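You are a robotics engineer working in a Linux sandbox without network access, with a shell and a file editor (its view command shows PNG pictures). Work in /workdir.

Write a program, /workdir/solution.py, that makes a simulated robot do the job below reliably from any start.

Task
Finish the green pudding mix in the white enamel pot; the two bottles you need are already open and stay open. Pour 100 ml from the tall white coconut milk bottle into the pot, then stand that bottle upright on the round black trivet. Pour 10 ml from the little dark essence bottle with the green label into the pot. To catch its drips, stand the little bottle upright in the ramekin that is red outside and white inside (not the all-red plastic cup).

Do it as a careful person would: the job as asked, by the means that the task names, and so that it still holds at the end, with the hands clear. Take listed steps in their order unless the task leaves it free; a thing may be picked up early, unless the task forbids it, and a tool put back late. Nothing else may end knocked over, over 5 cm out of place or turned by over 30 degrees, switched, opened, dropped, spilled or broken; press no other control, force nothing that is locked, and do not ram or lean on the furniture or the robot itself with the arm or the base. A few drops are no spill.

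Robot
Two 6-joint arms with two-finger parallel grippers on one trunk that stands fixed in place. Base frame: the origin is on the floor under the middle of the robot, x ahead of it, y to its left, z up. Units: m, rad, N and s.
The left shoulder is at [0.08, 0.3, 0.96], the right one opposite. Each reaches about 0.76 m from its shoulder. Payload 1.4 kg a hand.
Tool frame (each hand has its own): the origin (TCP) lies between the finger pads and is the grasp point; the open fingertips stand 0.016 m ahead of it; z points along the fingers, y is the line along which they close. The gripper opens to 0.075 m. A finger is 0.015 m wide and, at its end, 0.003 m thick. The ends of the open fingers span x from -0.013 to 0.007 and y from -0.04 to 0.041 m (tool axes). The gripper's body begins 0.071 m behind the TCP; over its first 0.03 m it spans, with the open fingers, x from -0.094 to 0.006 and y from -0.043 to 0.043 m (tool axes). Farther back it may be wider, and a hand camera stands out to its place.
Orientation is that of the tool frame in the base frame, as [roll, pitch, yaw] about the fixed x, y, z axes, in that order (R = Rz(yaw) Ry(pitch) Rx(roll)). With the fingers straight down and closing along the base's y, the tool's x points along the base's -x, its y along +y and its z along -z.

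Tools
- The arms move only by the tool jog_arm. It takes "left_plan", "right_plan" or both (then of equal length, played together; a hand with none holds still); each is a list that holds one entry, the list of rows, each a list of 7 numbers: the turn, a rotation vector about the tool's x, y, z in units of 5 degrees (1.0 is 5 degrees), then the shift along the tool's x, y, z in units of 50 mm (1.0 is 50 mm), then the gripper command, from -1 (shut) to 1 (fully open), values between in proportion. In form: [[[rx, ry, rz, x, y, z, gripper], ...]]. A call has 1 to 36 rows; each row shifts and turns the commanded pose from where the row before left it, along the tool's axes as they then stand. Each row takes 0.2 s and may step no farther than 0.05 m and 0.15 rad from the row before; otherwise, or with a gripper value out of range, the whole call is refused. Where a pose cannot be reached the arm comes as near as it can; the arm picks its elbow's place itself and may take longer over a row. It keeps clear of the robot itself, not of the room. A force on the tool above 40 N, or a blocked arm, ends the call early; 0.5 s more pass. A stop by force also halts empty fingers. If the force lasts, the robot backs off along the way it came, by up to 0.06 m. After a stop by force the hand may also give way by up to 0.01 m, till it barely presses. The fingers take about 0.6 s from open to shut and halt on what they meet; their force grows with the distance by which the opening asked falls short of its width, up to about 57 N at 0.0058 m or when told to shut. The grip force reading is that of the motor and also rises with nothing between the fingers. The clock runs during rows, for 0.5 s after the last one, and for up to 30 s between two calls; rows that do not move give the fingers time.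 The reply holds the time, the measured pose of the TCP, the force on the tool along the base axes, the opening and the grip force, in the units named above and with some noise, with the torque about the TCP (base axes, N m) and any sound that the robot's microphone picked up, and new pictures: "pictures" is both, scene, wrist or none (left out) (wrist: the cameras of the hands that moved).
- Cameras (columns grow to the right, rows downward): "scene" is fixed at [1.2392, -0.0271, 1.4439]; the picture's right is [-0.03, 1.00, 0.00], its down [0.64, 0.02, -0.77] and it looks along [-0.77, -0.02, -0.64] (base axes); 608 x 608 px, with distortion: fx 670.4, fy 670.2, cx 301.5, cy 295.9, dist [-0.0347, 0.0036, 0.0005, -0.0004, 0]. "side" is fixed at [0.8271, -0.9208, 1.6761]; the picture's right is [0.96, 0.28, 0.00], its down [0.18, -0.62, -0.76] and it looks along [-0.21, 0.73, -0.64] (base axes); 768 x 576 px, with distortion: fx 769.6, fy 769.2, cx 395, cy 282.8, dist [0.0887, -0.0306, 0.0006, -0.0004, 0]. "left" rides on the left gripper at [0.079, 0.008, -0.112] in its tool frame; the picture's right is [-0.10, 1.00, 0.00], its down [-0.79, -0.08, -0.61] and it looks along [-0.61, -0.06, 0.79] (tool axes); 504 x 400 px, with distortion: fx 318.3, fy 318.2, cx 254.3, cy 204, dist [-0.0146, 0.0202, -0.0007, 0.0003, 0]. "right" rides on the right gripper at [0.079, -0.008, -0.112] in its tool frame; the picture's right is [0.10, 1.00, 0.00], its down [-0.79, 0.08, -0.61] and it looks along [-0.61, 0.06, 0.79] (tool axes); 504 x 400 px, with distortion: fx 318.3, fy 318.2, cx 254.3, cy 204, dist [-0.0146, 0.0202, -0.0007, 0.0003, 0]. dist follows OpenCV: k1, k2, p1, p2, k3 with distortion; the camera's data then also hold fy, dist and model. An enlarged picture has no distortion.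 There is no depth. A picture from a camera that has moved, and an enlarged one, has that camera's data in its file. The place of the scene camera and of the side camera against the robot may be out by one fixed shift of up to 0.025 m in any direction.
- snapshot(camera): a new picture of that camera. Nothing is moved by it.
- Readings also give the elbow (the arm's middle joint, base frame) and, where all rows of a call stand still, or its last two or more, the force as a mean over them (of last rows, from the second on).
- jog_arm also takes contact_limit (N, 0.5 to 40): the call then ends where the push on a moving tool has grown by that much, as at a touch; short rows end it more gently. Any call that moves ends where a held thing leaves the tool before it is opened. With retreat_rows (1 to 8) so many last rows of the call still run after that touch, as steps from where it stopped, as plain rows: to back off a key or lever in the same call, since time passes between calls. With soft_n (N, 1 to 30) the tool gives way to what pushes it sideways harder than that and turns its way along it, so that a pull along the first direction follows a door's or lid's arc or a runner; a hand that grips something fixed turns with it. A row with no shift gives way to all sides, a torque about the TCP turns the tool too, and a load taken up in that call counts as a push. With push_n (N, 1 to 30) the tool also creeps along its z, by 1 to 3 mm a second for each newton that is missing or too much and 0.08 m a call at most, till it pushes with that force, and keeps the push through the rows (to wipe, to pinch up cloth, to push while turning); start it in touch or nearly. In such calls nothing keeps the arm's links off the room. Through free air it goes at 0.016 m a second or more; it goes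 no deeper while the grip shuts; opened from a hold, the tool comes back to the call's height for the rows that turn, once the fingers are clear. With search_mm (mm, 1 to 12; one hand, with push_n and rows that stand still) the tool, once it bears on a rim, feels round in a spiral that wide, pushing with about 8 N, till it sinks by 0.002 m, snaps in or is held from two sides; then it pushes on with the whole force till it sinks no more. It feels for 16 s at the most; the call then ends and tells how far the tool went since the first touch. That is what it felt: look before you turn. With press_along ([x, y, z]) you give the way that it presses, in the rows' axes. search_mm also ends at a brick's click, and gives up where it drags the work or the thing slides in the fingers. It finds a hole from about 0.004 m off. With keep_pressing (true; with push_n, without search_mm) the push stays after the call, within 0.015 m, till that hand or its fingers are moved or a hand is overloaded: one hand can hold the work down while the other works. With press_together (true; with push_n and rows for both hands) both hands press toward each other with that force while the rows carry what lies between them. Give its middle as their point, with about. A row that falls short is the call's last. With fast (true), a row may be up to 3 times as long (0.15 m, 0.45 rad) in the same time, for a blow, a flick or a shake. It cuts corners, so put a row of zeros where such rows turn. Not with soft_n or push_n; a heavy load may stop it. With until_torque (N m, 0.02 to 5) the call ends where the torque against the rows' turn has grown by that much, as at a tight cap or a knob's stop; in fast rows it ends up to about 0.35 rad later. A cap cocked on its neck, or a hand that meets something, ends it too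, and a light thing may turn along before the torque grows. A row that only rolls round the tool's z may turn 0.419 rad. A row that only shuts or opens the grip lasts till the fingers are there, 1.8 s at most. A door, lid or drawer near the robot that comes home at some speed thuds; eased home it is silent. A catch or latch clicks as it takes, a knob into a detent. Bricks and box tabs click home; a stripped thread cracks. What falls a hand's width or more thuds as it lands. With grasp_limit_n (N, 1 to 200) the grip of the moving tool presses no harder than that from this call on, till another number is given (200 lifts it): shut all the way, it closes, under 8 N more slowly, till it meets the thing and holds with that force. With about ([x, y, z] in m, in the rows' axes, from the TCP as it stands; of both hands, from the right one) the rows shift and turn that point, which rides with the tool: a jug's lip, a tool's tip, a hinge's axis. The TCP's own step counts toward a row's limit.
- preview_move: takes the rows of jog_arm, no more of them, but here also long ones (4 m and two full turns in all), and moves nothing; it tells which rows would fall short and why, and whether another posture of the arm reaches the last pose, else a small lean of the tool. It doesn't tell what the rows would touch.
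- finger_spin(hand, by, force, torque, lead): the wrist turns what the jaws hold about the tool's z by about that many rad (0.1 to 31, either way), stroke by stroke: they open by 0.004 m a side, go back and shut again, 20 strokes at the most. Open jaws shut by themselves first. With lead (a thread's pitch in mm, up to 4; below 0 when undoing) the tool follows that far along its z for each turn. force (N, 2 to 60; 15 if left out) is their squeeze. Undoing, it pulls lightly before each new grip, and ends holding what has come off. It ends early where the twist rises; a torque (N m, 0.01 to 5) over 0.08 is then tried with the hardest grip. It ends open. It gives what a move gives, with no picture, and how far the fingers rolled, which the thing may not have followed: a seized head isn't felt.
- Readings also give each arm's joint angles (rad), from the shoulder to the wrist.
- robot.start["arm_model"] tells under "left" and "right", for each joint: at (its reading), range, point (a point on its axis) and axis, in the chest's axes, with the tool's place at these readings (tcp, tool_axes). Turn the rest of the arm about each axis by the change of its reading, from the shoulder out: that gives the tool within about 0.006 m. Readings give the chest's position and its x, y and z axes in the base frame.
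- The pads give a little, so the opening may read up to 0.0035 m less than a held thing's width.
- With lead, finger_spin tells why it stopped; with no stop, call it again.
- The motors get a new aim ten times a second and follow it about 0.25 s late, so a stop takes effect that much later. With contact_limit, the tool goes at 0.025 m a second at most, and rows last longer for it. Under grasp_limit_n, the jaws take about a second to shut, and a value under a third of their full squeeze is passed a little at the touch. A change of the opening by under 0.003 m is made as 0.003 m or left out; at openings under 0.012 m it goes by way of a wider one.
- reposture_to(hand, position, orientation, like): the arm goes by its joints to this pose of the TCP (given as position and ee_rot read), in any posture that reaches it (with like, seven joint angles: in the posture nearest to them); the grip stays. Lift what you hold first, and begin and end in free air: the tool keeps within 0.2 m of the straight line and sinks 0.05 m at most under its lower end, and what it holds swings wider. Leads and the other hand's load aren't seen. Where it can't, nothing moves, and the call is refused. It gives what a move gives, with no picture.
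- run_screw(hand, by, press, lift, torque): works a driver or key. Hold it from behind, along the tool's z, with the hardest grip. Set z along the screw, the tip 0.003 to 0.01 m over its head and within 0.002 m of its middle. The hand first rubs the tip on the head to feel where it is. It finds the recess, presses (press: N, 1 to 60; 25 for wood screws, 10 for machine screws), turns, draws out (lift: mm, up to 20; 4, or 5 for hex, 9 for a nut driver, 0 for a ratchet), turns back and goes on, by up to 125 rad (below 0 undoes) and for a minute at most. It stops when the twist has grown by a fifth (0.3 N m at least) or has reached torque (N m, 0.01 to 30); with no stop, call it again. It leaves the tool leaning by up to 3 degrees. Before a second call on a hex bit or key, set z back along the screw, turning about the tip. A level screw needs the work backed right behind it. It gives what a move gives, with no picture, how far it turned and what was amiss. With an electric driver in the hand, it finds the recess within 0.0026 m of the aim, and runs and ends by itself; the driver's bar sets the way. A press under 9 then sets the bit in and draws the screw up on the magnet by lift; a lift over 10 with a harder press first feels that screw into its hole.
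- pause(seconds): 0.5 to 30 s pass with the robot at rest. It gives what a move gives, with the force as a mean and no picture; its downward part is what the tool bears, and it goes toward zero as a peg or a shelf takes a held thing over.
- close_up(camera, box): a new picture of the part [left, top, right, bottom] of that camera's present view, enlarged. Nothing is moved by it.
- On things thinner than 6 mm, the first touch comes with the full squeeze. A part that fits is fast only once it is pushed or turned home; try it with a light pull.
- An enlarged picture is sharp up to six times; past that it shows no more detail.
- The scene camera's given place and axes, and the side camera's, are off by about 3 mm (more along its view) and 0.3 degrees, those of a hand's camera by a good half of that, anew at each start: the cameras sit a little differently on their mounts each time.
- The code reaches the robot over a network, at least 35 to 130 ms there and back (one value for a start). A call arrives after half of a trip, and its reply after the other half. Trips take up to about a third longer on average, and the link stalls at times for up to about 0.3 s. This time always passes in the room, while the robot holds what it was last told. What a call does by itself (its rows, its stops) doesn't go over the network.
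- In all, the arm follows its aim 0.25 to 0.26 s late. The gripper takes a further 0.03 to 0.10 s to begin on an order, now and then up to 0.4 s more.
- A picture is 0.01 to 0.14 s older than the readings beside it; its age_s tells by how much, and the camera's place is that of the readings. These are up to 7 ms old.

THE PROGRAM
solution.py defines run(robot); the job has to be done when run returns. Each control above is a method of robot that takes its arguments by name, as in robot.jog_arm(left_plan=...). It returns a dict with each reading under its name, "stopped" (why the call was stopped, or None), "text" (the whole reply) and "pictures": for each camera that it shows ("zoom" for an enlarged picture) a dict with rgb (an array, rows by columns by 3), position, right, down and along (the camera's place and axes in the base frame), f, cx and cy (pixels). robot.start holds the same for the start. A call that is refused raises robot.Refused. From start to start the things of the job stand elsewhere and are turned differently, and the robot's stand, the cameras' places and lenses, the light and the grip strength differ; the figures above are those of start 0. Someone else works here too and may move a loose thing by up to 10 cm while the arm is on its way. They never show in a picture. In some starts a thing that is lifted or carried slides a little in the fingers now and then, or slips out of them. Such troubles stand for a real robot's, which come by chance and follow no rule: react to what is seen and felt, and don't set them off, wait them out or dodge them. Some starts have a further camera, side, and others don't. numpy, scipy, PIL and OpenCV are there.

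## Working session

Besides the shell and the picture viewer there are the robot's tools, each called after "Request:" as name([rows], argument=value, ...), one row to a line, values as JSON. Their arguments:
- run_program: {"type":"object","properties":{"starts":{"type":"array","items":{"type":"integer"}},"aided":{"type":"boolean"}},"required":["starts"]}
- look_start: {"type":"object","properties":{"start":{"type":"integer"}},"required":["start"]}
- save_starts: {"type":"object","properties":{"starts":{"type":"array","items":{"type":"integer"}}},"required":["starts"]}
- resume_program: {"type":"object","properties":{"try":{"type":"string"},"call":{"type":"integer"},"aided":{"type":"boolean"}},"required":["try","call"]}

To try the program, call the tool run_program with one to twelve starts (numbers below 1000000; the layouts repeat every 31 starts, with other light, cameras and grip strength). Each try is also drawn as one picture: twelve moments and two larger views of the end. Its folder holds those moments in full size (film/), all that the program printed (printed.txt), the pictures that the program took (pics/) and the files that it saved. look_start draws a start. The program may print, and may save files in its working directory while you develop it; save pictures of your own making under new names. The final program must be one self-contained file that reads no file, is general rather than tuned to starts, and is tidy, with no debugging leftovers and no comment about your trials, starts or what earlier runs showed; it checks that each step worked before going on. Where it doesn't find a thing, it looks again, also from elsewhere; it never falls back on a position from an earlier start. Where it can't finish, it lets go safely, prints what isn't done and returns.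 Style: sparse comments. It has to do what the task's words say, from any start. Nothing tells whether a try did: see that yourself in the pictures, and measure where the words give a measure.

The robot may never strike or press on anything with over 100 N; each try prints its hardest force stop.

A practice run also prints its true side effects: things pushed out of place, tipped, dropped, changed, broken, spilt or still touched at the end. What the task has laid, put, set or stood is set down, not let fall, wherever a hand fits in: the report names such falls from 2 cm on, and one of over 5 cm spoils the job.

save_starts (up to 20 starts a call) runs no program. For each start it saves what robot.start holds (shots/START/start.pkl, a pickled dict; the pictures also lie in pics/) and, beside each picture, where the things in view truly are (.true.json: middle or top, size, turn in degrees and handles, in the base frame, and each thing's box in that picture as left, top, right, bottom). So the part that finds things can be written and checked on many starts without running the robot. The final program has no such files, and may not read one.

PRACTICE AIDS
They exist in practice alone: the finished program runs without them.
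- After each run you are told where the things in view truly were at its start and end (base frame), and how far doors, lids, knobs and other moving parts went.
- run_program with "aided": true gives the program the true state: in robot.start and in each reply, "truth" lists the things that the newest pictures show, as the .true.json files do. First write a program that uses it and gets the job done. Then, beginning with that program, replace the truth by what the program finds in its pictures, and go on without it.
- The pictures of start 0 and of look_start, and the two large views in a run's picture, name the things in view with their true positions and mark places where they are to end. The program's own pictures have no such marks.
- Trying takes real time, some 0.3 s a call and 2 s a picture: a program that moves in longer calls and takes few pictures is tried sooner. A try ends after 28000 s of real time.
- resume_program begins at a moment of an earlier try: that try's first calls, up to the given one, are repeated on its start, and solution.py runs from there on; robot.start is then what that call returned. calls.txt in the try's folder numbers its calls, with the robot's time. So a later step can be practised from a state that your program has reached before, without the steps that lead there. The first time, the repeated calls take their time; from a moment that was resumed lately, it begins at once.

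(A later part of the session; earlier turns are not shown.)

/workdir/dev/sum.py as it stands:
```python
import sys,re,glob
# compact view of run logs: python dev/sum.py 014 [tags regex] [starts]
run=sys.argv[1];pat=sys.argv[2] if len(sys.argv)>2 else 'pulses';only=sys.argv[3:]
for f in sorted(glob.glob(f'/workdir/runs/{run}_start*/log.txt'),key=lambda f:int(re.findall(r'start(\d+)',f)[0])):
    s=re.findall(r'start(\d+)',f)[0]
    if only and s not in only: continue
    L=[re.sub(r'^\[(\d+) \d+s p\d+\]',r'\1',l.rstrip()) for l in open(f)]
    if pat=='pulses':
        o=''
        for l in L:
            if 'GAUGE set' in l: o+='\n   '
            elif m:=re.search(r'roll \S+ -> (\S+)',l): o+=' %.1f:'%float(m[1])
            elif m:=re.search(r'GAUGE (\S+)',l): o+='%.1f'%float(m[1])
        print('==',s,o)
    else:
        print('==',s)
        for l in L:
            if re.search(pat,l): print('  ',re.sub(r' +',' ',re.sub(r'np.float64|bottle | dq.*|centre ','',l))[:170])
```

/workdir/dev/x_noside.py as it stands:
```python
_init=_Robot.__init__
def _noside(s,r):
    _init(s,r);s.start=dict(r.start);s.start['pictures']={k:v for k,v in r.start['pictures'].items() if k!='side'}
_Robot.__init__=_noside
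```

Request:
run_program(starts=[21,24,25,26,27,28,29,30,4,7,22,14], aided=true)

```text
start 21: the program ran to its end; ended at 320 s after 222 calls; force stops 0; side effects: none; picture: runs/025_start21/film.png
truly, at the start (base frame, m): coconut milk bottle middle [0.721, -0.099, 0.859], turned -45.0 degrees; enamel pot middle [0.653, 0.081, 0.806], turned 46.0 degrees; trivet top [0.545, -0.175, 0.778], turned 130.0 degrees; pandan essence bottle middle [0.443, 0.004, 0.805], turned 109.0 degrees; ramekin middle [0.35, -0.035, 0.783], turned -145.0 degrees; fluted pudding mould middle [0.387, 0.373, 0.795], turned -45.0 degrees; trivet middle [0.545, -0.175, 0.769], turned 130.0 degrees; lid middle [0.587, 0.332, 0.767], turned -45.0 degrees; banana slice middle [0.531, 0.484, 0.768], turned -167.0 degrees; banana slice middle [0.511, 0.512, 0.768], turned -150.0 degrees; banana slice middle [0.565, 0.475, 0.768], turned -178.0 degrees; gas knob middle [0.189, 0.456, 0.807], turned to 0.0 degrees (shut 0.0, open 170.0); cartridge lock middle [0.331, 0.56, 0.798], slid to 0.0 (shut 0.0, open 0.01); cartridge cover middle [0.312, 0.569, 0.842], turned to -0.0 degrees (shut 0.0, open 120.0); banana slice middle [0.544, 0.518, 0.768], turned -141.0 degrees; banana slice middle [0.515, 0.547, 0.768], turned 125.0 degrees
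truly, at the end (base frame, m): coconut milk bottle middle [0.549, -0.173, 0.877], turned -55.0 degrees; enamel pot middle [0.653, 0.081, 0.806], turned 46.0 degrees; trivet top [0.545, -0.175, 0.778], turned 130.0 degrees; pandan essence bottle middle [0.349, -0.027, 0.813], turned 99.0 degrees; ramekin middle [0.35, -0.035, 0.783], turned -144.0 degrees; cartridge cover middle [0.312, 0.569, 0.842], turned to -0.0 degrees (shut 0.0, open 120.0); gas knob middle [0.189, 0.456, 0.807], turned to 0.0 degrees (shut 0.0, open 170.0); cartridge lock middle [0.331, 0.56, 0.798], slid to 0.0 (shut 0.0, open 0.01); fluted pudding mould middle [0.387, 0.373, 0.795], turned -45.0 degrees; table gas stove middle [0.198, 0.643, 0.816], turned -45.0 degrees; banana slice middle [0.511, 0.512, 0.768], turned -150.0 degrees; banana slice middle [0.515, 0.547, 0.768], turned 125.0 degrees; banana slice middle [0.531, 0.484, 0.768], turned -167.0 degrees; banana slice middle [0.544, 0.518, 0.768], turned -141.0 degrees; banana slice middle [0.539, 0.572, 0.768], turned 68.0 degrees; plate for the banana slices middle [0.561, 0.525, 0.77], turned -45.0 degrees
truly, parts that move: gas knob turns from 0 (shut) to 170 (open) degrees: 0 at the start, 0 to 0 on the way, 0 at the end; cartridge lock slides from 0 (shut) to 10 (open) mm: 0 at the start, 0 to 0 on the way, 0 at the end; cartridge cover turns from 0 (shut) to 120 (open) degrees: -0 at the start, -0 to -0 on the way, -0 at the end; agar box flap turns from 0 (shut) to 150 (open) degrees: -0 at the start, -0 to -0 on the way, -0 at the end
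poured [97.6, 10.7] stood 2 t 318.6 pics 139

start 24: the program ran to its end; ended at 309 s after 211 calls; force stops 0; side effects: none; picture: runs/025_start24/film.png
truly, at the start (base frame, m): coconut milk bottle middle [0.686, -0.064, 0.859], turned -45.0 degrees; enamel pot middle [0.652, 0.17, 0.806], turned -45.0 degrees; trivet top [0.47, -0.101, 0.778], turned -58.0 degrees; pandan essence bottle middle [0.468, 0.099, 0.805], turned -122.0 degrees; ramekin middle [0.234, 0.08, 0.783], turned 46.0 degrees; fluted pudding mould middle [0.352, 0.409, 0.795], turned -45.0 degrees; lid middle [0.552, 0.368, 0.767], turned -45.0 degrees; trivet middle [0.47, -0.101, 0.769], turned -58.0 degrees; banana slice middle [0.496, 0.519, 0.768], turned -167.0 degrees; banana slice middle [0.53, 0.51, 0.768], turned -178.0 degrees; banana slice middle [0.476, 0.548, 0.768], turned -150.0 degrees; banana slice middle [0.509, 0.553, 0.768], turned -141.0 degrees; banana slice middle [0.561, 0.525, 0.768], turned 141.0 degrees; banana slice middle [0.54, 0.55, 0.768], turned -117.0 degrees; plate for the banana slices middle [0.525, 0.561, 0.77], turned -45.0 degrees; gas knob middle [0.154, 0.492, 0.807], turned to 0.0 degrees (shut 0.0, open 170.0)
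truly, at the end (base frame, m): coconut milk bottle middle [0.476, -0.097, 0.877], turned -59.0 degrees; enamel pot middle [0.652, 0.17, 0.806], turned -45.0 degrees; trivet top [0.47, -0.101, 0.778], turned -58.0 degrees; pandan essence bottle middle [0.231, 0.082, 0.813], turned -47.0 degrees; ramekin middle [0.234, 0.08, 0.783], turned 46.0 degrees; cartridge cover middle [0.276, 0.604, 0.842], turned to -0.0 degrees (shut 0.0, open 120.0); gas knob middle [0.154, 0.492, 0.807], turned to 0.0 degrees (shut 0.0, open 170.0); cartridge lock middle [0.296, 0.596, 0.798], slid to 0.0 (shut 0.0, open 0.01); fluted pudding mould middle [0.352, 0.409, 0.795], turned -45.0 degrees; banana slice middle [0.476, 0.548, 0.768], turned -150.0 degrees; table gas stove middle [0.163, 0.679, 0.816], turned -45.0 degrees; banana slice middle [0.496, 0.519, 0.768], turned -167.0 degrees; banana slice middle [0.479, 0.582, 0.768], turned 125.0 degrees; banana slice middle [0.509, 0.553, 0.768], turned -141.0 degrees; banana slice middle [0.53, 0.51, 0.768], turned -178.0 degrees; banana slice middle [0.504, 0.607, 0.768], turned 68.0 degrees
truly, parts that move: gas knob turns from 0 (shut) to 170 (open) degrees: 0 at the start, 0 to 0 on the way, 0 at the end; cartridge cover turns from 0 (shut) to 120 (open) degrees: -0 at the start, -0 to -0 on the way, -0 at the end; cartridge lock slides from 0 (shut) to 10 (open) mm: 0 at the start, 0 to 0 on the way, 0 at the end; agar box flap turns from 0 (shut) to 150 (open) degrees: -0 at the start, -0 to -0 on the way, -0 at the end; agar box flap turns from 0 (shut) to 150 (open) degrees: -0 at the start, -0 to -0 on the way, -0 at the end; agar box flap turns from 0 (shut) to 150 (open) degrees: 110 at the start, 110 to 110 on the way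, 110 at the end
poured [99.2, 9.5] stood 2 t 308.1 pics 135

start 25: the program ran to its end; ended at 246 s after 172 calls; force stops 0; side effects: none; picture: runs/025_start25/film.png
truly, at the start (base frame, m): coconut milk bottle middle [0.686, -0.064, 0.859], turned -45.0 degrees; enamel pot middle [0.603, 0.136, 0.806], turned 56.0 degrees; trivet top [0.597, -0.24, 0.778], turned -125.0 degrees; pandan essence bottle middle [0.277, 0.13, 0.805], turned -6.0 degrees; ramekin middle [0.387, 0.025, 0.783], turned -129.0 degrees; fluted pudding mould middle [0.352, 0.409, 0.795], turned -45.0 degrees; lid middle [0.552, 0.368, 0.767], turned -45.0 degrees; trivet middle [0.597, -0.24, 0.769], turned -125.0 degrees; banana slice middle [0.496, 0.519, 0.768], turned -167.0 degrees; banana slice middle [0.53, 0.51, 0.768], turned -178.0 degrees; banana slice middle [0.476, 0.548, 0.768], turned -150.0 degrees; banana slice middle [0.509, 0.553, 0.768], turned -141.0 degrees; banana slice middle [0.561, 0.525, 0.768], turned 141.0 degrees; banana slice middle [0.54, 0.55, 0.768], turned -117.0 degrees; plate for the banana slices middle [0.525, 0.561, 0.77], turned -45.0 degrees; banana slice middle [0.479, 0.582, 0.768], turned 125.0 degrees
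truly, at the end (base frame, m): coconut milk bottle middle [0.599, -0.241, 0.877], turned -61.0 degrees; enamel pot middle [0.603, 0.136, 0.806], turned 56.0 degrees; trivet top [0.597, -0.24, 0.778], turned -124.0 degrees; pandan essence bottle middle [0.387, 0.027, 0.813], turned -44.0 degrees; ramekin middle [0.388, 0.025, 0.783], turned -129.0 degrees; cartridge cover middle [0.276, 0.604, 0.842], turned to -0.0 degrees (shut 0.0, open 120.0); gas knob middle [0.154, 0.492, 0.807], turned to 0.0 degrees (shut 0.0, open 170.0); cartridge lock middle [0.296, 0.596, 0.798], slid to 0.0 (shut 0.0, open 0.01); fluted pudding mould middle [0.352, 0.409, 0.795], turned -45.0 degrees; table gas stove middle [0.163, 0.679, 0.816], turned -45.0 degrees; banana slice middle [0.476, 0.548, 0.768], turned -150.0 degrees; banana slice middle [0.496, 0.519, 0.768], turned -167.0 degrees; banana slice middle [0.479, 0.582, 0.768], turned 125.0 degrees; banana slice middle [0.509, 0.553, 0.768], turned -141.0 degrees; banana slice middle [0.53, 0.51, 0.768], turned -178.0 degrees; banana slice middle [0.504, 0.607, 0.768], turned 68.0 degrees
truly, parts that move: cartridge cover turns from 0 (shut) to 120 (open) degrees: -0 at the start, -0 to -0 on the way, -0 at the end; gas knob turns from 0 (shut) to 170 (open) degrees: 0 at the start, 0 to 0 on the way, 0 at the end; cartridge lock slides from 0 (shut) to 10 (open) mm: 0 at the start, 0 to 0 on the way, 0 at the end
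poured [99.7, 9.7] stood 2 t 245.4 pics 109

start 26: the program ran to its end; ended at 252 s after 173 calls; force stops 0; side effects: none; picture: runs/025_start26/film.png
truly, at the start (base frame, m): coconut milk bottle middle [0.757, -0.134, 0.859], turned -45.0 degrees; enamel pot middle [0.722, 0.099, 0.806], turned -45.0 degrees; trivet top [0.615, -0.233, 0.778], turned -45.0 degrees; pandan essence bottle middle [0.361, 0.008, 0.805], turned 152.0 degrees; ramekin middle [0.486, -0.139, 0.783], turned -124.0 degrees; fluted pudding mould middle [0.423, 0.338, 0.795], turned -45.0 degrees; gas knob middle [0.224, 0.421, 0.807], turned to 0.0 degrees (shut 0.0, open 170.0); cartridge cover middle [0.347, 0.533, 0.842], turned to -0.0 degrees (shut 0.0, open 120.0); cartridge lock middle [0.366, 0.525, 0.798], slid to 0.0 (shut 0.0, open 0.01); trivet middle [0.615, -0.233, 0.769], turned -45.0 degrees; banana slice middle [0.567, 0.448, 0.768], turned -167.0 degrees; lid middle [0.622, 0.297, 0.767], turned -45.0 degrees; banana slice middle [0.547, 0.477, 0.768], turned -150.0 degrees; banana slice middle [0.601, 0.439, 0.768], turned -178.0 degrees; banana slice middle [0.58, 0.482, 0.768], turned -141.0 degrees; banana slice middle [0.55, 0.512, 0.768], turned 125.0 degrees
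truly, at the end (base frame, m): coconut milk bottle middle [0.615, -0.23, 0.877], turned -51.0 degrees; enamel pot middle [0.722, 0.099, 0.806], turned -45.0 degrees; trivet top [0.615, -0.233, 0.778], turned -45.0 degrees; pandan essence bottle middle [0.485, -0.137, 0.813], turned 127.0 degrees; ramekin middle [0.486, -0.139, 0.783], turned -124.0 degrees; cartridge cover middle [0.347, 0.533, 0.842], turned to -0.0 degrees (shut 0.0, open 120.0); gas knob middle [0.224, 0.421, 0.807], turned to 0.0 degrees (shut 0.0, open 170.0); cartridge lock middle [0.366, 0.525, 0.798], slid to 0.0 (shut 0.0, open 0.01); table gas stove middle [0.233, 0.608, 0.816], turned -45.0 degrees; fluted pudding mould middle [0.423, 0.338, 0.795], turned -45.0 degrees; banana slice middle [0.547, 0.477, 0.768], turned -150.0 degrees; banana slice middle [0.55, 0.512, 0.768], turned 125.0 degrees; banana slice middle [0.567, 0.448, 0.768], turned -167.0 degrees; banana slice middle [0.575, 0.536, 0.768], turned 68.0 degrees; banana slice middle [0.58, 0.482, 0.768], turned -141.0 degrees; plate for the banana slices middle [0.596, 0.49, 0.77], turned -45.0 degrees
truly, parts that move: gas knob turns from 0 (shut) to 170 (open) degrees: 0 at the start, 0 to 0 on the way, 0 at the end; cartridge cover turns from 0 (shut) to 120 (open) degrees: -0 at the start, -0 to -0 on the way, -0 at the end; cartridge lock slides from 0 (shut) to 10 (open) mm: 0 at the start, 0 to 0 on the way, 0 at the end
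poured [99.1, 10.5] stood 2 t 250.7 pics 112

start 27: the program ran to its end; ended at 241 s after 168 calls; force stops 0; side effects: none; picture: runs/025_start27/film.png
truly, at the start (base frame, m): coconut milk bottle middle [0.757, -0.134, 0.859], turned -45.0 degrees; enamel pot middle [0.683, 0.064, 0.806], turned -153.0 degrees; trivet top [0.704, -0.295, 0.778], turned 40.0 degrees; pandan essence bottle middle [0.395, 0.124, 0.805], turned -44.0 degrees; ramekin middle [0.452, -0.039, 0.783], turned -103.0 degrees; fluted pudding mould middle [0.423, 0.338, 0.795], turned -45.0 degrees; cartridge cover middle [0.347, 0.533, 0.842], turned to -0.0 degrees (shut 0.0, open 120.0); cartridge lock middle [0.366, 0.525, 0.798], slid to 0.0 (shut 0.0, open 0.01); banana slice middle [0.567, 0.448, 0.768], turned -167.0 degrees; lid middle [0.622, 0.297, 0.767], turned -45.0 degrees; banana slice middle [0.547, 0.477, 0.768], turned -150.0 degrees; banana slice middle [0.601, 0.439, 0.768], turned -178.0 degrees; banana slice middle [0.58, 0.482, 0.768], turned -141.0 degrees; banana slice middle [0.55, 0.512, 0.768], turned 125.0 degrees; plate for the banana slices middle [0.596, 0.49, 0.77], turned -45.0 degrees; banana slice middle [0.611, 0.48, 0.768], turned -117.0 degrees
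truly, at the end (base frame, m): coconut milk bottle middle [0.703, -0.293, 0.877], turned -55.0 degrees; enamel pot middle [0.683, 0.064, 0.806], turned -153.0 degrees; trivet top [0.704, -0.295, 0.778], turned 40.0 degrees; pandan essence bottle middle [0.459, -0.039, 0.813], turned -68.0 degrees; ramekin middle [0.452, -0.039, 0.783], turned -103.0 degrees; cartridge cover middle [0.347, 0.533, 0.842], turned to -0.0 degrees (shut 0.0, open 120.0); cartridge lock middle [0.366, 0.525, 0.798], slid to 0.0 (shut 0.0, open 0.01); table gas stove middle [0.233, 0.608, 0.816], turned -45.0 degrees; fluted pudding mould middle [0.423, 0.338, 0.795], turned -45.0 degrees; banana slice middle [0.547, 0.477, 0.768], turned -150.0 degrees; banana slice middle [0.55, 0.512, 0.768], turned 125.0 degrees; banana slice middle [0.567, 0.448, 0.768], turned -167.0 degrees; banana slice middle [0.575, 0.536, 0.768], turned 68.0 degrees; banana slice middle [0.58, 0.482, 0.768], turned -141.0 degrees; plate for the banana slices middle [0.596, 0.49, 0.77], turned -45.0 degrees; banana slice middle [0.598, 0.508, 0.768], turned 111.0 degrees
truly, parts that move: cartridge cover turns from 0 (shut) to 120 (open) degrees: -0 at the start, -0 to -0 on the way, -0 at the end; cartridge lock slides from 0 (shut) to 10 (open) mm: 0 at the start, 0 to 0 on the way, 0 at the end; gas knob turns from 0 (shut) to 170 (open) degrees: 0 at the start, 0 to 0 on the way, 0 at the end
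poured [100.7, 10.0] stood 2 t 240.2 pics 108

start 28: the program ran to its end; ended at 270 s after 190 calls; force stops 0; side effects: none; picture: runs/025_start28/film.png
truly, at the start (base frame, m): coconut milk bottle middle [0.686, -0.064, 0.859], turned -45.0 degrees; enamel pot middle [0.614, 0.157, 0.806], turned -28.0 degrees; trivet top [0.571, -0.177, 0.778], turned 63.0 degrees; pandan essence bottle middle [0.298, 0.063, 0.805], turned 10.0 degrees; ramekin middle [0.433, 0.019, 0.783], turned -151.0 degrees; fluted pudding mould middle [0.352, 0.409, 0.795], turned -45.0 degrees; lid middle [0.552, 0.368, 0.767], turned -45.0 degrees; trivet middle [0.571, -0.177, 0.769], turned 63.0 degrees; banana slice middle [0.496, 0.519, 0.768], turned -167.0 degrees; banana slice middle [0.53, 0.51, 0.768], turned -178.0 degrees; banana slice middle [0.476, 0.548, 0.768], turned -150.0 degrees; banana slice middle [0.509, 0.553, 0.768], turned -141.0 degrees; banana slice middle [0.561, 0.525, 0.768], turned 141.0 degrees; banana slice middle [0.54, 0.55, 0.768], turned -117.0 degrees; plate for the banana slices middle [0.525, 0.561, 0.77], turned -45.0 degrees; banana slice middle [0.479, 0.582, 0.768], turned 125.0 degrees
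truly, at the end (base frame, m): coconut milk bottle middle [0.573, -0.175, 0.877], turned -57.0 degrees; enamel pot middle [0.614, 0.157, 0.806], turned -28.0 degrees; trivet top [0.571, -0.177, 0.778], turned 63.0 degrees; pandan essence bottle middle [0.438, 0.027, 0.813], turned -12.0 degrees; ramekin middle [0.433, 0.019, 0.783], turned -150.0 degrees; cartridge cover middle [0.276, 0.604, 0.842], turned to -0.0 degrees (shut 0.0, open 120.0); gas knob middle [0.154, 0.492, 0.807], turned to 0.0 degrees (shut 0.0, open 170.0); cartridge lock middle [0.296, 0.596, 0.798], slid to 0.0 (shut 0.0, open 0.01); fluted pudding mould middle [0.352, 0.409, 0.795], turned -45.0 degrees; banana slice middle [0.476, 0.548, 0.768], turned -150.0 degrees; banana slice middle [0.496, 0.519, 0.768], turned -167.0 degrees; banana slice middle [0.479, 0.582, 0.768], turned 125.0 degrees; table gas stove middle [0.163, 0.679, 0.816], turned -45.0 degrees; banana slice middle [0.509, 0.553, 0.768], turned -141.0 degrees; banana slice middle [0.53, 0.51, 0.768], turned -178.0 degrees; banana slice middle [0.504, 0.607, 0.768], turned 68.0 degrees
truly, parts that move: cartridge cover turns from 0 (shut) to 120 (open) degrees: -0 at the start, -0 to -0 on the way, -0 at the end; gas knob turns from 0 (shut) to 170 (open) degrees: 0 at the start, 0 to 0 on the way, 0 at the end; cartridge lock slides from 0 (shut) to 10 (open) mm: 0 at the start, 0 to 0 on the way, 0 at the end; agar box flap turns from 0 (shut) to 150 (open) degrees: -0 at the start, -0 to -0 on the way, -0 at the end
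poured [98.1, 9.7] stood 2 t 268.8 pics 121

start 29: the program ran to its end; ended at 313 s after 198 calls; force stops 0; side effects: none; picture: runs/025_start29/film.png
truly, at the start (base frame, m): coconut milk bottle middle [0.47, -0.1, 0.859], turned -131.0 degrees; enamel pot middle [0.7, -0.121, 0.806], turned -135.0 degrees; trivet top [0.403, 0.042, 0.778], turned -142.0 degrees; pandan essence bottle middle [0.602, 0.046, 0.805], turned -148.0 degrees; ramekin middle [0.547, 0.257, 0.783], turned -103.0 degrees; ladle middle [0.36, -0.312, 0.802], turned -146.0 degrees; spoon middle [0.438, -0.368, 0.769], turned -135.0 degrees; lid middle [0.552, -0.269, 0.768], turned -135.0 degrees; measuring jug middle [0.535, -0.472, 0.832], turned -125.0 degrees; trivet middle [0.403, 0.042, 0.769], turned -142.0 degrees; kitchen scale middle [0.216, -0.548, 0.769], turned -135.0 degrees; kitchen scale tare button middle [0.116, -0.526, 0.779], slid to -0.0 (shut 0.0, open 0.002); whisk middle [0.82, -0.222, 0.784], turned -137.0 degrees
truly, at the end (base frame, m): coconut milk bottle middle [0.405, 0.044, 0.877], turned -105.0 degrees; enamel pot middle [0.7, -0.121, 0.806], turned -135.0 degrees; trivet top [0.403, 0.042, 0.778], turned -142.0 degrees; pandan essence bottle middle [0.556, 0.252, 0.813], turned -112.0 degrees; ramekin middle [0.547, 0.257, 0.783], turned -103.0 degrees; ladle middle [0.36, -0.312, 0.802], turned -146.0 degrees; kitchen scale middle [0.216, -0.548, 0.769], turned -135.0 degrees; kitchen scale tare button middle [0.116, -0.526, 0.779], slid to -0.0 (shut 0.0, open 0.002); spoon middle [0.438, -0.368, 0.769], turned -135.0 degrees; measuring jug middle [0.535, -0.472, 0.832], turned -125.0 degrees; dial middle [0.506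, -0.675, 0.808], turned to 0.0 degrees (shut 0.0, open 355.0); kitchen timer middle [0.506, -0.675, 0.777], turned -135.0 degrees
truly, parts that move: kitchen scale tare button slides from 0 (shut) to 2 (open) mm: -0 at the start, -0 to -0 on the way, -0 at the end; dial turns from 0 (shut) to 355 (open) degrees: 0 at the start, 0 to 0 on the way, 0 at the end; agar box flap turns from 0 (shut) to 150 (open) degrees: -0 at the start, -0 to -0 on the way, -0 at the end
Not done: about 12 ml were poured from the essence bottle, for 10
poured [97.5, 11.8] stood 2 t 311.2 pics 124

start 30: the program ran to its end; ended at 277 s after 186 calls; force stops 0; side effects: none; picture: runs/025_start30/film.png
truly, at the start (base frame, m): coconut milk bottle middle [0.721, -0.099, 0.859], turned -45.0 degrees; enamel pot middle [0.664, 0.094, 0.806], turned 39.0 degrees; trivet top [0.596, -0.235, 0.778], turned -26.0 degrees; pandan essence bottle middle [0.344, 0.19, 0.805], turned -163.0 degrees; ramekin middle [0.424, -0.038, 0.783], turned -20.0 degrees; fluted pudding mould middle [0.387, 0.373, 0.795], turned -45.0 degrees; lid middle [0.587, 0.332, 0.767], turned -45.0 degrees; trivet middle [0.596, -0.235, 0.769], turned -26.0 degrees; banana slice middle [0.531, 0.484, 0.768], turned -167.0 degrees; banana slice middle [0.511, 0.512, 0.768], turned -150.0 degrees; gas knob middle [0.189, 0.456, 0.807], turned to 0.0 degrees (shut 0.0, open 170.0); banana slice middle [0.565, 0.475, 0.768], turned -178.0 degrees; cartridge lock middle [0.331, 0.56, 0.798], slid to 0.0 (shut 0.0, open 0.01); cartridge cover middle [0.312, 0.569, 0.842], turned to -0.0 degrees (shut 0.0, open 120.0); banana slice middle [0.544, 0.518, 0.768], turned -141.0 degrees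; banana slice middle [0.515, 0.547, 0.768], turned 125.0 degrees
truly, at the end (base frame, m): coconut milk bottle middle [0.601, -0.234, 0.877], turned -47.0 degrees; enamel pot middle [0.664, 0.094, 0.806], turned 39.0 degrees; trivet top [0.596, -0.235, 0.778], turned -26.0 degrees; pandan essence bottle middle [0.426, -0.031, 0.813], turned 173.0 degrees; ramekin middle [0.424, -0.038, 0.783], turned -20.0 degrees; cartridge cover middle [0.312, 0.569, 0.842], turned to -0.0 degrees (shut 0.0, open 120.0); gas knob middle [0.189, 0.456, 0.807], turned to 0.0 degrees (shut 0.0, open 170.0); cartridge lock middle [0.331, 0.56, 0.798], slid to 0.0 (shut 0.0, open 0.01); fluted pudding mould middle [0.387, 0.373, 0.795], turned -45.0 degrees; table gas stove middle [0.198, 0.643, 0.816], turned -45.0 degrees; banana slice middle [0.511, 0.512, 0.768], turned -150.0 degrees; banana slice middle [0.515, 0.547, 0.768], turned 125.0 degrees; banana slice middle [0.531, 0.484, 0.768], turned -167.0 degrees; banana slice middle [0.544, 0.518, 0.768], turned -141.0 degrees; banana slice middle [0.539, 0.572, 0.768], turned 68.0 degrees; plate for the banana slices middle [0.561, 0.525, 0.77], turned -45.0 degrees
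truly, parts that move: gas knob turns from 0 (shut) to 170 (open) degrees: 0 at the start, 0 to 0 on the way, 0 at the end; cartridge lock slides from 0 (shut) to 10 (open) mm: 0 at the start, 0 to 0 on the way, 0 at the end; cartridge cover turns from 0 (shut) to 120 (open) degrees: -0 at the start, -0 to -0 on the way, -0 at the end; agar box flap turns from 0 (shut) to 150 (open) degrees: -0 at the start, -0 to -0 on the way, -0 at the end
poured [99.7, 10.0] stood 2 t 275.8 pics 121

start 4: the program ran to its end; ended at 246 s after 176 calls; force stops 0; side effects: none; picture: runs/025_start4/film.png
truly, at the start (base frame, m): coconut milk bottle middle [0.649, 0.023, 0.859], turned 47.0 degrees; enamel pot middle [0.722, 0.17, 0.806], turned -45.0 degrees; trivet top [0.636, -0.214, 0.778], turned 39.0 degrees; pandan essence bottle middle [0.385, 0.114, 0.805], turned 153.0 degrees; ramekin middle [0.476, -0.011, 0.783], turned -136.0 degrees; fluted pudding mould middle [0.423, 0.409, 0.795], turned -45.0 degrees; lid middle [0.622, 0.368, 0.767], turned -45.0 degrees; gas knob middle [0.224, 0.492, 0.807], turned to 0.0 degrees (shut 0.0, open 170.0); trivet middle [0.636, -0.214, 0.769], turned 39.0 degrees; banana slice middle [0.567, 0.519, 0.768], turned -167.0 degrees; cartridge lock middle [0.366, 0.596, 0.798], slid to 0.0 (shut 0.0, open 0.01); cartridge cover middle [0.347, 0.604, 0.842], turned to -0.0 degrees (shut 0.0, open 120.0); banana slice middle [0.547, 0.548, 0.768], turned -150.0 degrees; banana slice middle [0.601, 0.51, 0.768], turned -178.0 degrees; banana slice middle [0.58, 0.553, 0.768], turned -141.0 degrees; banana slice middle [0.55, 0.582, 0.768], turned 125.0 degrees
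truly, at the end (base frame, m): coconut milk bottle middle [0.638, -0.209, 0.877], turned 15.0 degrees; enamel pot middle [0.722, 0.17, 0.806], turned -45.0 degrees; trivet top [0.636, -0.214, 0.778], turned 39.0 degrees; pandan essence bottle middle [0.479, -0.009, 0.813], turned 147.0 degrees; ramekin middle [0.476, -0.011, 0.783], turned -136.0 degrees; cartridge cover middle [0.347, 0.604, 0.842], turned to -0.0 degrees (shut 0.0, open 120.0); gas knob middle [0.224, 0.492, 0.807], turned to 0.0 degrees (shut 0.0, open 170.0); cartridge lock middle [0.366, 0.596, 0.798], slid to 0.0 (shut 0.0, open 0.01); fluted pudding mould middle [0.423, 0.409, 0.795], turned -45.0 degrees; table gas stove middle [0.233, 0.679, 0.816], turned -45.0 degrees; banana slice middle [0.547, 0.548, 0.768], turned -150.0 degrees; banana slice middle [0.55, 0.582, 0.768], turned 125.0 degrees; banana slice middle [0.567, 0.519, 0.768], turned -167.0 degrees; banana slice middle [0.58, 0.553, 0.768], turned -141.0 degrees; banana slice middle [0.575, 0.607, 0.768], turned 68.0 degrees; banana slice middle [0.601, 0.51, 0.768], turned -178.0 degrees
truly, parts that move: gas knob turns from 0 (shut) to 170 (open) degrees: 0 at the start, 0 to 0 on the way, 0 at the end; cartridge lock slides from 0 (shut) to 10 (open) mm: 0 at the start, 0 to 0 on the way, 0 at the end; cartridge cover turns from 0 (shut) to 120 (open) degrees: -0 at the start, -0 to -0 on the way, -0 at the end; agar box flap turns from 0 (shut) to 150 (open) degrees: -0 at the start, -0 to -0 on the way, -0 at the end
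poured [98.6, 10.0] stood 2 t 245.0 pics 114

start 7: the program ran to its end; ended at 249 s after 181 calls; force stops 0; side effects: none; picture: runs/025_start7/film.png
truly, at the start (base frame, m): coconut milk bottle middle [0.59, -0.23, 0.859], turned -90.0 degrees; enamel pot middle [0.702, -0.028, 0.806], turned -96.0 degrees; trivet top [0.406, -0.107, 0.778], turned 103.0 degrees; pandan essence bottle middle [0.475, 0.27, 0.805], turned 43.0 degrees; ramekin middle [0.347, 0.12, 0.783], turned 3.0 degrees; trivet middle [0.406, -0.107, 0.769], turned 103.0 degrees; ladle middle [0.625, -0.417, 0.802], turned -101.0 degrees; fluted pudding mould middle [0.688, 0.34, 0.795], turned -90.0 degrees; gas knob middle [0.606, 0.539, 0.807], turned to 0.0 degrees (shut 0.0, open 170.0); lid middle [0.73, -0.25, 0.768], turned -90.0 degrees; spoon middle [0.72, -0.4, 0.769], turned -90.0 degrees; lid middle [0.8, 0.17, 0.767], turned -90.0 degrees; cartridge cover middle [0.773, 0.532, 0.842], turned to -0.0 degrees (shut 0.0, open 120.0); cartridge lock middle [0.78, 0.512, 0.798], slid to 0.0 (shut 0.0, open 0.01)
truly, at the end (base frame, m): coconut milk bottle middle [0.405, -0.108, 0.877], turned -57.0 degrees; enamel pot middle [0.702, -0.028, 0.806], turned -96.0 degrees; trivet top [0.406, -0.107, 0.778], turned 103.0 degrees; pandan essence bottle middle [0.348, 0.117, 0.813], turned -5.0 degrees; ramekin middle [0.347, 0.12, 0.783], turned 3.0 degrees; gas knob middle [0.606, 0.539, 0.807], turned to 0.0 degrees (shut 0.0, open 170.0); ladle middle [0.625, -0.417, 0.802], turned -101.0 degrees
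truly, parts that move: gas knob turns from 0 (shut) to 170 (open) degrees: 0 at the start, 0 to 0 on the way, 0 at the end; cartridge cover turns from 0 (shut) to 120 (open) degrees: -0 at the start, -0 to -0 on the way, -0 at the end; cartridge lock slides from 0 (shut) to 10 (open) mm: 0 at the start, 0 to 0 on the way, 0 at the end; agar box flap turns from 0 (shut) to 150 (open) degrees: -0 at the start, -0 to -0 on the way, -0 at the end
poured [98.9, 10.0] stood 2 t 248.3 pics 120

start 22: the program ran to its end; ended at 274 s after 196 calls; force stops 0; side effects: none; picture: runs/025_start22/film.png
truly, at the start (base frame, m): coconut milk bottle middle [0.757, -0.134, 0.859], turned -45.0 degrees; enamel pot middle [0.722, 0.099, 0.806], turned -45.0 degrees; trivet top [0.523, -0.204, 0.778], turned 136.0 degrees; pandan essence bottle middle [0.342, 0.187, 0.805], turned 125.0 degrees; ramekin middle [0.465, -0.018, 0.783], turned -20.0 degrees; fluted pudding mould middle [0.423, 0.338, 0.795], turned -45.0 degrees; trivet middle [0.523, -0.204, 0.769], turned 136.0 degrees; gas knob middle [0.224, 0.421, 0.807], turned to 0.0 degrees (shut 0.0, open 170.0); cartridge cover middle [0.347, 0.533, 0.842], turned to -0.0 degrees (shut 0.0, open 120.0); cartridge lock middle [0.366, 0.525, 0.798], slid to 0.0 (shut 0.0, open 0.01); lid middle [0.622, 0.297, 0.767], turned -45.0 degrees; banana slice middle [0.567, 0.448, 0.768], turned -167.0 degrees; banana slice middle [0.547, 0.477, 0.768], turned -150.0 degrees; banana slice middle [0.601, 0.439, 0.768], turned -178.0 degrees; banana slice middle [0.58, 0.482, 0.768], turned -141.0 degrees; banana slice middle [0.55, 0.512, 0.768], turned 125.0 degrees
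truly, at the end (base frame, m): coconut milk bottle middle [0.525, -0.207, 0.877], turned -48.0 degrees; enamel pot middle [0.722, 0.099, 0.806], turned -45.0 degrees; trivet top [0.523, -0.204, 0.778], turned 136.0 degrees; pandan essence bottle middle [0.468, -0.017, 0.813], turned 109.0 degrees; ramekin middle [0.465, -0.018, 0.783], turned -19.0 degrees; cartridge cover middle [0.347, 0.533, 0.842], turned to -0.0 degrees (shut 0.0, open 120.0); gas knob middle [0.224, 0.421, 0.807], turned to 0.0 degrees (shut 0.0, open 170.0); cartridge lock middle [0.366, 0.525, 0.798], slid to 0.0 (shut 0.0, open 0.01); table gas stove middle [0.233, 0.608, 0.816], turned -45.0 degrees; fluted pudding mould middle [0.423, 0.338, 0.795], turned -45.0 degrees; banana slice middle [0.547, 0.477, 0.768], turned -150.0 degrees; banana slice middle [0.55, 0.512, 0.768], turned 125.0 degrees; banana slice middle [0.567, 0.448, 0.768], turned -167.0 degrees; banana slice middle [0.575, 0.536, 0.768], turned 68.0 degrees; banana slice middle [0.58, 0.482, 0.768], turned -141.0 degrees; plate for the banana slices middle [0.596, 0.49, 0.77], turned -45.0 degrees
truly, parts that move: gas knob turns from 0 (shut) to 170 (open) degrees: 0 at the start, 0 to 0 on the way, 0 at the end; cartridge cover turns from 0 (shut) to 120 (open) degrees: -0 at the start, -0 to -0 on the way, -0 at the end; cartridge lock slides from 0 (shut) to 10 (open) mm: 0 at the start, 0 to 0 on the way, 0 at the end; agar box flap turns from 0 (shut) to 150 (open) degrees: -0 at the start, -0 to -0 on the way, -0 at the end
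poured [99.6, 9.6] stood 2 t 272.7 pics 120

start 14: the program ran to its end; ended at 304 s after 181 calls; force stops 0; side effects: none; picture: runs/025_start14/film.png
truly, at the start (base frame, m): coconut milk bottle middle [0.721, -0.099, 0.859], turned -45.0 degrees; enamel pot middle [0.687, 0.134, 0.806], turned -45.0 degrees; trivet top [0.624, -0.243, 0.778], turned -152.0 degrees; pandan essence bottle middle [0.368, 0.15, 0.805], turned -6.0 degrees; ramekin middle [0.455, -0.056, 0.783], turned 25.0 degrees; fluted pudding mould middle [0.387, 0.373, 0.795], turned -45.0 degrees; lid middle [0.587, 0.332, 0.767], turned -45.0 degrees; banana slice middle [0.531, 0.484, 0.768], turned -167.0 degrees; trivet middle [0.624, -0.243, 0.769], turned -152.0 degrees; banana slice middle [0.511, 0.512, 0.768], turned -150.0 degrees; banana slice middle [0.565, 0.475, 0.768], turned -178.0 degrees; gas knob middle [0.189, 0.456, 0.807], turned to 0.0 degrees (shut 0.0, open 170.0); cartridge lock middle [0.331, 0.56, 0.798], slid to 0.0 (shut 0.0, open 0.01); cartridge cover middle [0.312, 0.569, 0.842], turned to -0.0 degrees (shut 0.0, open 120.0); banana slice middle [0.544, 0.518, 0.768], turned -141.0 degrees; banana slice middle [0.515, 0.547, 0.768], turned 125.0 degrees
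truly, at the end (base frame, m): coconut milk bottle middle [0.625, -0.241, 0.877], turned -45.0 degrees; enamel pot middle [0.687, 0.134, 0.806], turned -45.0 degrees; trivet top [0.624, -0.243, 0.778], turned -152.0 degrees; pandan essence bottle middle [0.449, -0.043, 0.813], turned -29.0 degrees; ramekin middle [0.455, -0.056, 0.783], turned 25.0 degrees; cartridge cover middle [0.312, 0.569, 0.842], turned to -0.0 degrees (shut 0.0, open 120.0); gas knob middle [0.189, 0.456, 0.807], turned to 0.0 degrees (shut 0.0, open 170.0); cartridge lock middle [0.331, 0.56, 0.798], slid to 0.0 (shut 0.0, open 0.01); fluted pudding mould middle [0.387, 0.373, 0.795], turned -45.0 degrees; table gas stove middle [0.198, 0.643, 0.816], turned -45.0 degrees; banana slice middle [0.511, 0.512, 0.768], turned -150.0 degrees; banana slice middle [0.515, 0.547, 0.768], turned 125.0 degrees; banana slice middle [0.531, 0.484, 0.768], turned -167.0 degrees; banana slice middle [0.544, 0.518, 0.768], turned -141.0 degrees; banana slice middle [0.539, 0.572, 0.768], turned 68.0 degrees; banana slice middle [0.565, 0.475, 0.768], turned -178.0 degrees
truly, parts that move: gas knob turns from 0 (shut) to 170 (open) degrees: 0 at the start, 0 to 0 on the way, 0 at the end; cartridge lock slides from 0 (shut) to 10 (open) mm: 0 at the start, 0 to 0 on the way, 0 at the end; cartridge cover turns from 0 (shut) to 120 (open) degrees: -0 at the start, -0 to -0 on the way, -0 at the end; agar box flap turns from 0 (shut) to 150 (open) degrees: -0 at the start, -0 to -0 on the way, -0 at the end
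poured [98.1, 9.7] stood 2 t 302.6 pics 108
```

```bash
cd /workdir; python dev/sum.py 025 pulses; python dev/sum.py 025 'GAUGE|roll |!!|PUT|recov|pour plan|weigh' 29 14 | cut -c1-170
```

```text
== 4 
    82.1:0.5 85.4:34.1 87.6:73.9 88.6:98.6
    80.1:0.1 82.8:0.1 85.4:0.1 88.5:5.4 90.1:7.7 90.8:7.8 91.8:9.4 91.7:9.9
== 7 
    81.9:1.1 84.8:32.9 86.7:70.4 87.6:92.3 87.2:95.3 87.5:98.9
    80.0:0.0 82.8:1.3 85.0:5.1 86.7:8.3 87.1:9.5 86.7:9.4 87.3:9.9
== 14 
    81.7:0.1 84.9:22.1 87.3:59.6 88.2:84.8 88.5:94.3 88.4:98.1
    80.1:-0.1 82.3:-0.1 84.3:-0.4 87.0:-0.3 89.7:1.9 91.8:4.5 93.9:8.2 93.9:9.0 94.0:8.7 94.5:9.1 94.8:9.7
== 21 
    82.0:0.1 84.9:11.5 87.9:50.1 89.7:85.9 89.6:97.6
   
    79.9:0.0 82.5:0.0 85.1:4.4 87.1:7.9 87.8:8.4 88.3:9.3 88.6:9.3 89.4:10.7
== 22 
    81.9:0.5 85.0:24.6 87.4:62.7 88.3:87.5 88.5:99.7
    80.2:0.0 82.6:0.1 85.4:5.2 86.5:7.2 87.7:9.6
== 24 
    81.8:2.5 84.8:40.7 86.8:81.1 87.3:99.2
    80.3:-0.0 82.4:-0.1 85.3:0.1 88.3:2.3 90.3:6.1 91.6:7.4 92.6:9.6
== 25 
    82.1:13.6 84.2:46.1 86.0:82.6 86.5:99.7
    80.1:0.1 82.5:0.0 85.2:1.8 87.4:3.7 90.0:8.3 90.1:8.8 90.9:8.7 91.2:9.7
== 26 
    82.0:19.3 84.6:58.9 85.7:87.3 86.0:99.1
    80.1:-0.1 82.6:-0.1 85.2:0.1 88.0:4.5 89.8:8.8 89.8:9.2 90.2:9.0 90.7:10.6
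== 27 
    81.6:1.7 84.7:39.7 86.8:77.8 87.1:92.2 87.0:97.2 86.9:100.7
    80.2:0.1 82.3:-0.0 85.0:0.2 87.9:4.8 89.8:10.0
== 28 
    82.0:0.1 85.2:21.1 87.4:55.2 89.0:86.6 88.8:94.3 88.6:98.1
    79.8:0.1 82.5:-0.0 85.4:0.8 88.0:5.2 89.6:7.1 90.3:7.7 91.3:9.7
== 29 
    81.5:0.1 84.8:2.5 87.8:37.2 89.8:77.6 90.1:90.0 90.1:96.7 89.8:97.5
    80.0:0.0 82.6:0.0 85.5:0.9 88.2:4.9 89.8:8.2 90.3:8.2 91.4:11.8
== 30 
    81.8:0.1 85.2:10.0 87.7:41.5 89.6:76.8 90.1:94.0 89.9:99.7
    79.8:0.0 82.7:0.0 85.2:-0.1 88.2:4.7 90.2:8.0 90.8:8.8 91.0:8.8 91.9:10.0
== 14
   31 weigh 0.284 [ -1.4 -14. -1.7 3.1 -6.2 -4.4]
   33 pour plan [ 0.577 1.139 0.914 -0.273 1.938 -1.01 ] cost 0.45 hidden 0.31 mouth [-10.7 -41.5 222. ]
   41 GAUGE set 1
   42 roll 81.6 -> 81.67
   45 GAUGE 0.05 +- 0.30
   46 roll 84.8 -> 84.88
   49 GAUGE 22.06 +- 0.45
   50 roll 87.0 -> 87.30
   53 GAUGE 59.63 +- 0.45
   54 roll 88.5 -> 88.24
   57 GAUGE 84.82 +- 0.24
   58 roll 88.4 -> 88.54
   61 GAUGE 94.31 +- 0.51
   62 roll 88.5 -> 88.38
   65 GAUGE 98.06 +- 0.32
   103 weigh 0.044 [ 0.2 -10.7 -9.5 3.7 -0.7 2. ]
   105 pour plan [ 0.562 1.295 0.635 -0.172 1.349 1.089] cost 0.45 hidden 0.31 mouth [-37.3 6.4 187.9]
   113 GAUGE set 1
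   114 roll 80.0 -> 80.09
   117 GAUGE -0.06 +- 0.43
   118 roll 82.4 -> 82.26
   121 GAUGE -0.06 +- 0.38
   122 roll 84.6 -> 84.30
   125 GAUGE -0.41 +- 0.28
   126 roll 87.0 -> 86.96
   129 GAUGE -0.34 +- 0.21
   130 roll 89.7 -> 89.71
   133 GAUGE 1.89 +- 0.34
   134 roll 91.8 -> 91.76
   137 GAUGE 4.49 +- 0.38
   138 roll 93.8 -> 93.90
   141 GAUGE 8.20 +- 0.59
   142 roll 94.0 -> 93.91
   145 GAUGE 9.01 +- 0.30
   146 roll 94.1 -> 94.04
   149 GAUGE 8.74 +- 0.53
   150 roll 94.5 -> 94.51
   153 GAUGE 9.12 +- 0.43
   154 roll 94.7 -> 94.80
   157 GAUGE 9.73 +- 0.29
== 29
   44 weigh 0.288 [ 0.4 -4.6 6.5 -0.3 -6.9 -3.6]
   46 pour plan [ 0.386 0.889 1.201 -0.099 1.654 1.206] cost 0.34 hidden 0.07 mouth [ 6.7 42.6 222.1]
   54 GAUGE set 2
   55 roll 81.6 -> 81.52
   59 GAUGE 0.13 +- 0.17
   60 roll 84.5 -> 84.75
   64 GAUGE 2.55 +- 0.36
   65 roll 87.7 -> 87.77
   69 GAUGE 37.20 +- 0.25
   70 roll 89.7 -> 89.85
   74 GAUGE 77.59 +- 0.21
   75 roll 90.2 -> 90.07
   79 GAUGE 90.01 +- 0.31
   80 roll 90.1 -> 90.08
   84 GAUGE 96.70 +- 0.36
   85 roll 90.0 -> 89.77
   89 GAUGE 97.53 +- 0.30
   129 weigh 0.081 [ 3.7 -8.8 -9.4 2.3 5.9 1.1]
   131 pour plan [0.611 1.164 0.644 0.146 1.571 1.148] cost 0.70 hidden 0.38 mouth [-41.6 11.8 208. ]
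   140 GAUGE set 2
   141 roll 80.0 -> 79.97
   145 GAUGE 0.03 +- 0.12
   146 roll 82.6 -> 82.63
   150 GAUGE 0.03 +- 0.14
   151 roll 85.3 -> 85.50
   155 GAUGE 0.92 +- 0.11
   156 roll 88.1 -> 88.22
   160 GAUGE 4.87 +- 0.11
   161 roll 90.1 -> 89.84
   165 GAUGE 8.24 +- 0.22
   166 roll 90.2 -> 90.29
   170 GAUGE 8.24 +- 0.15
   171 roll 91.5 -> 91.37
   175 GAUGE 11.79 +- 0.23
```

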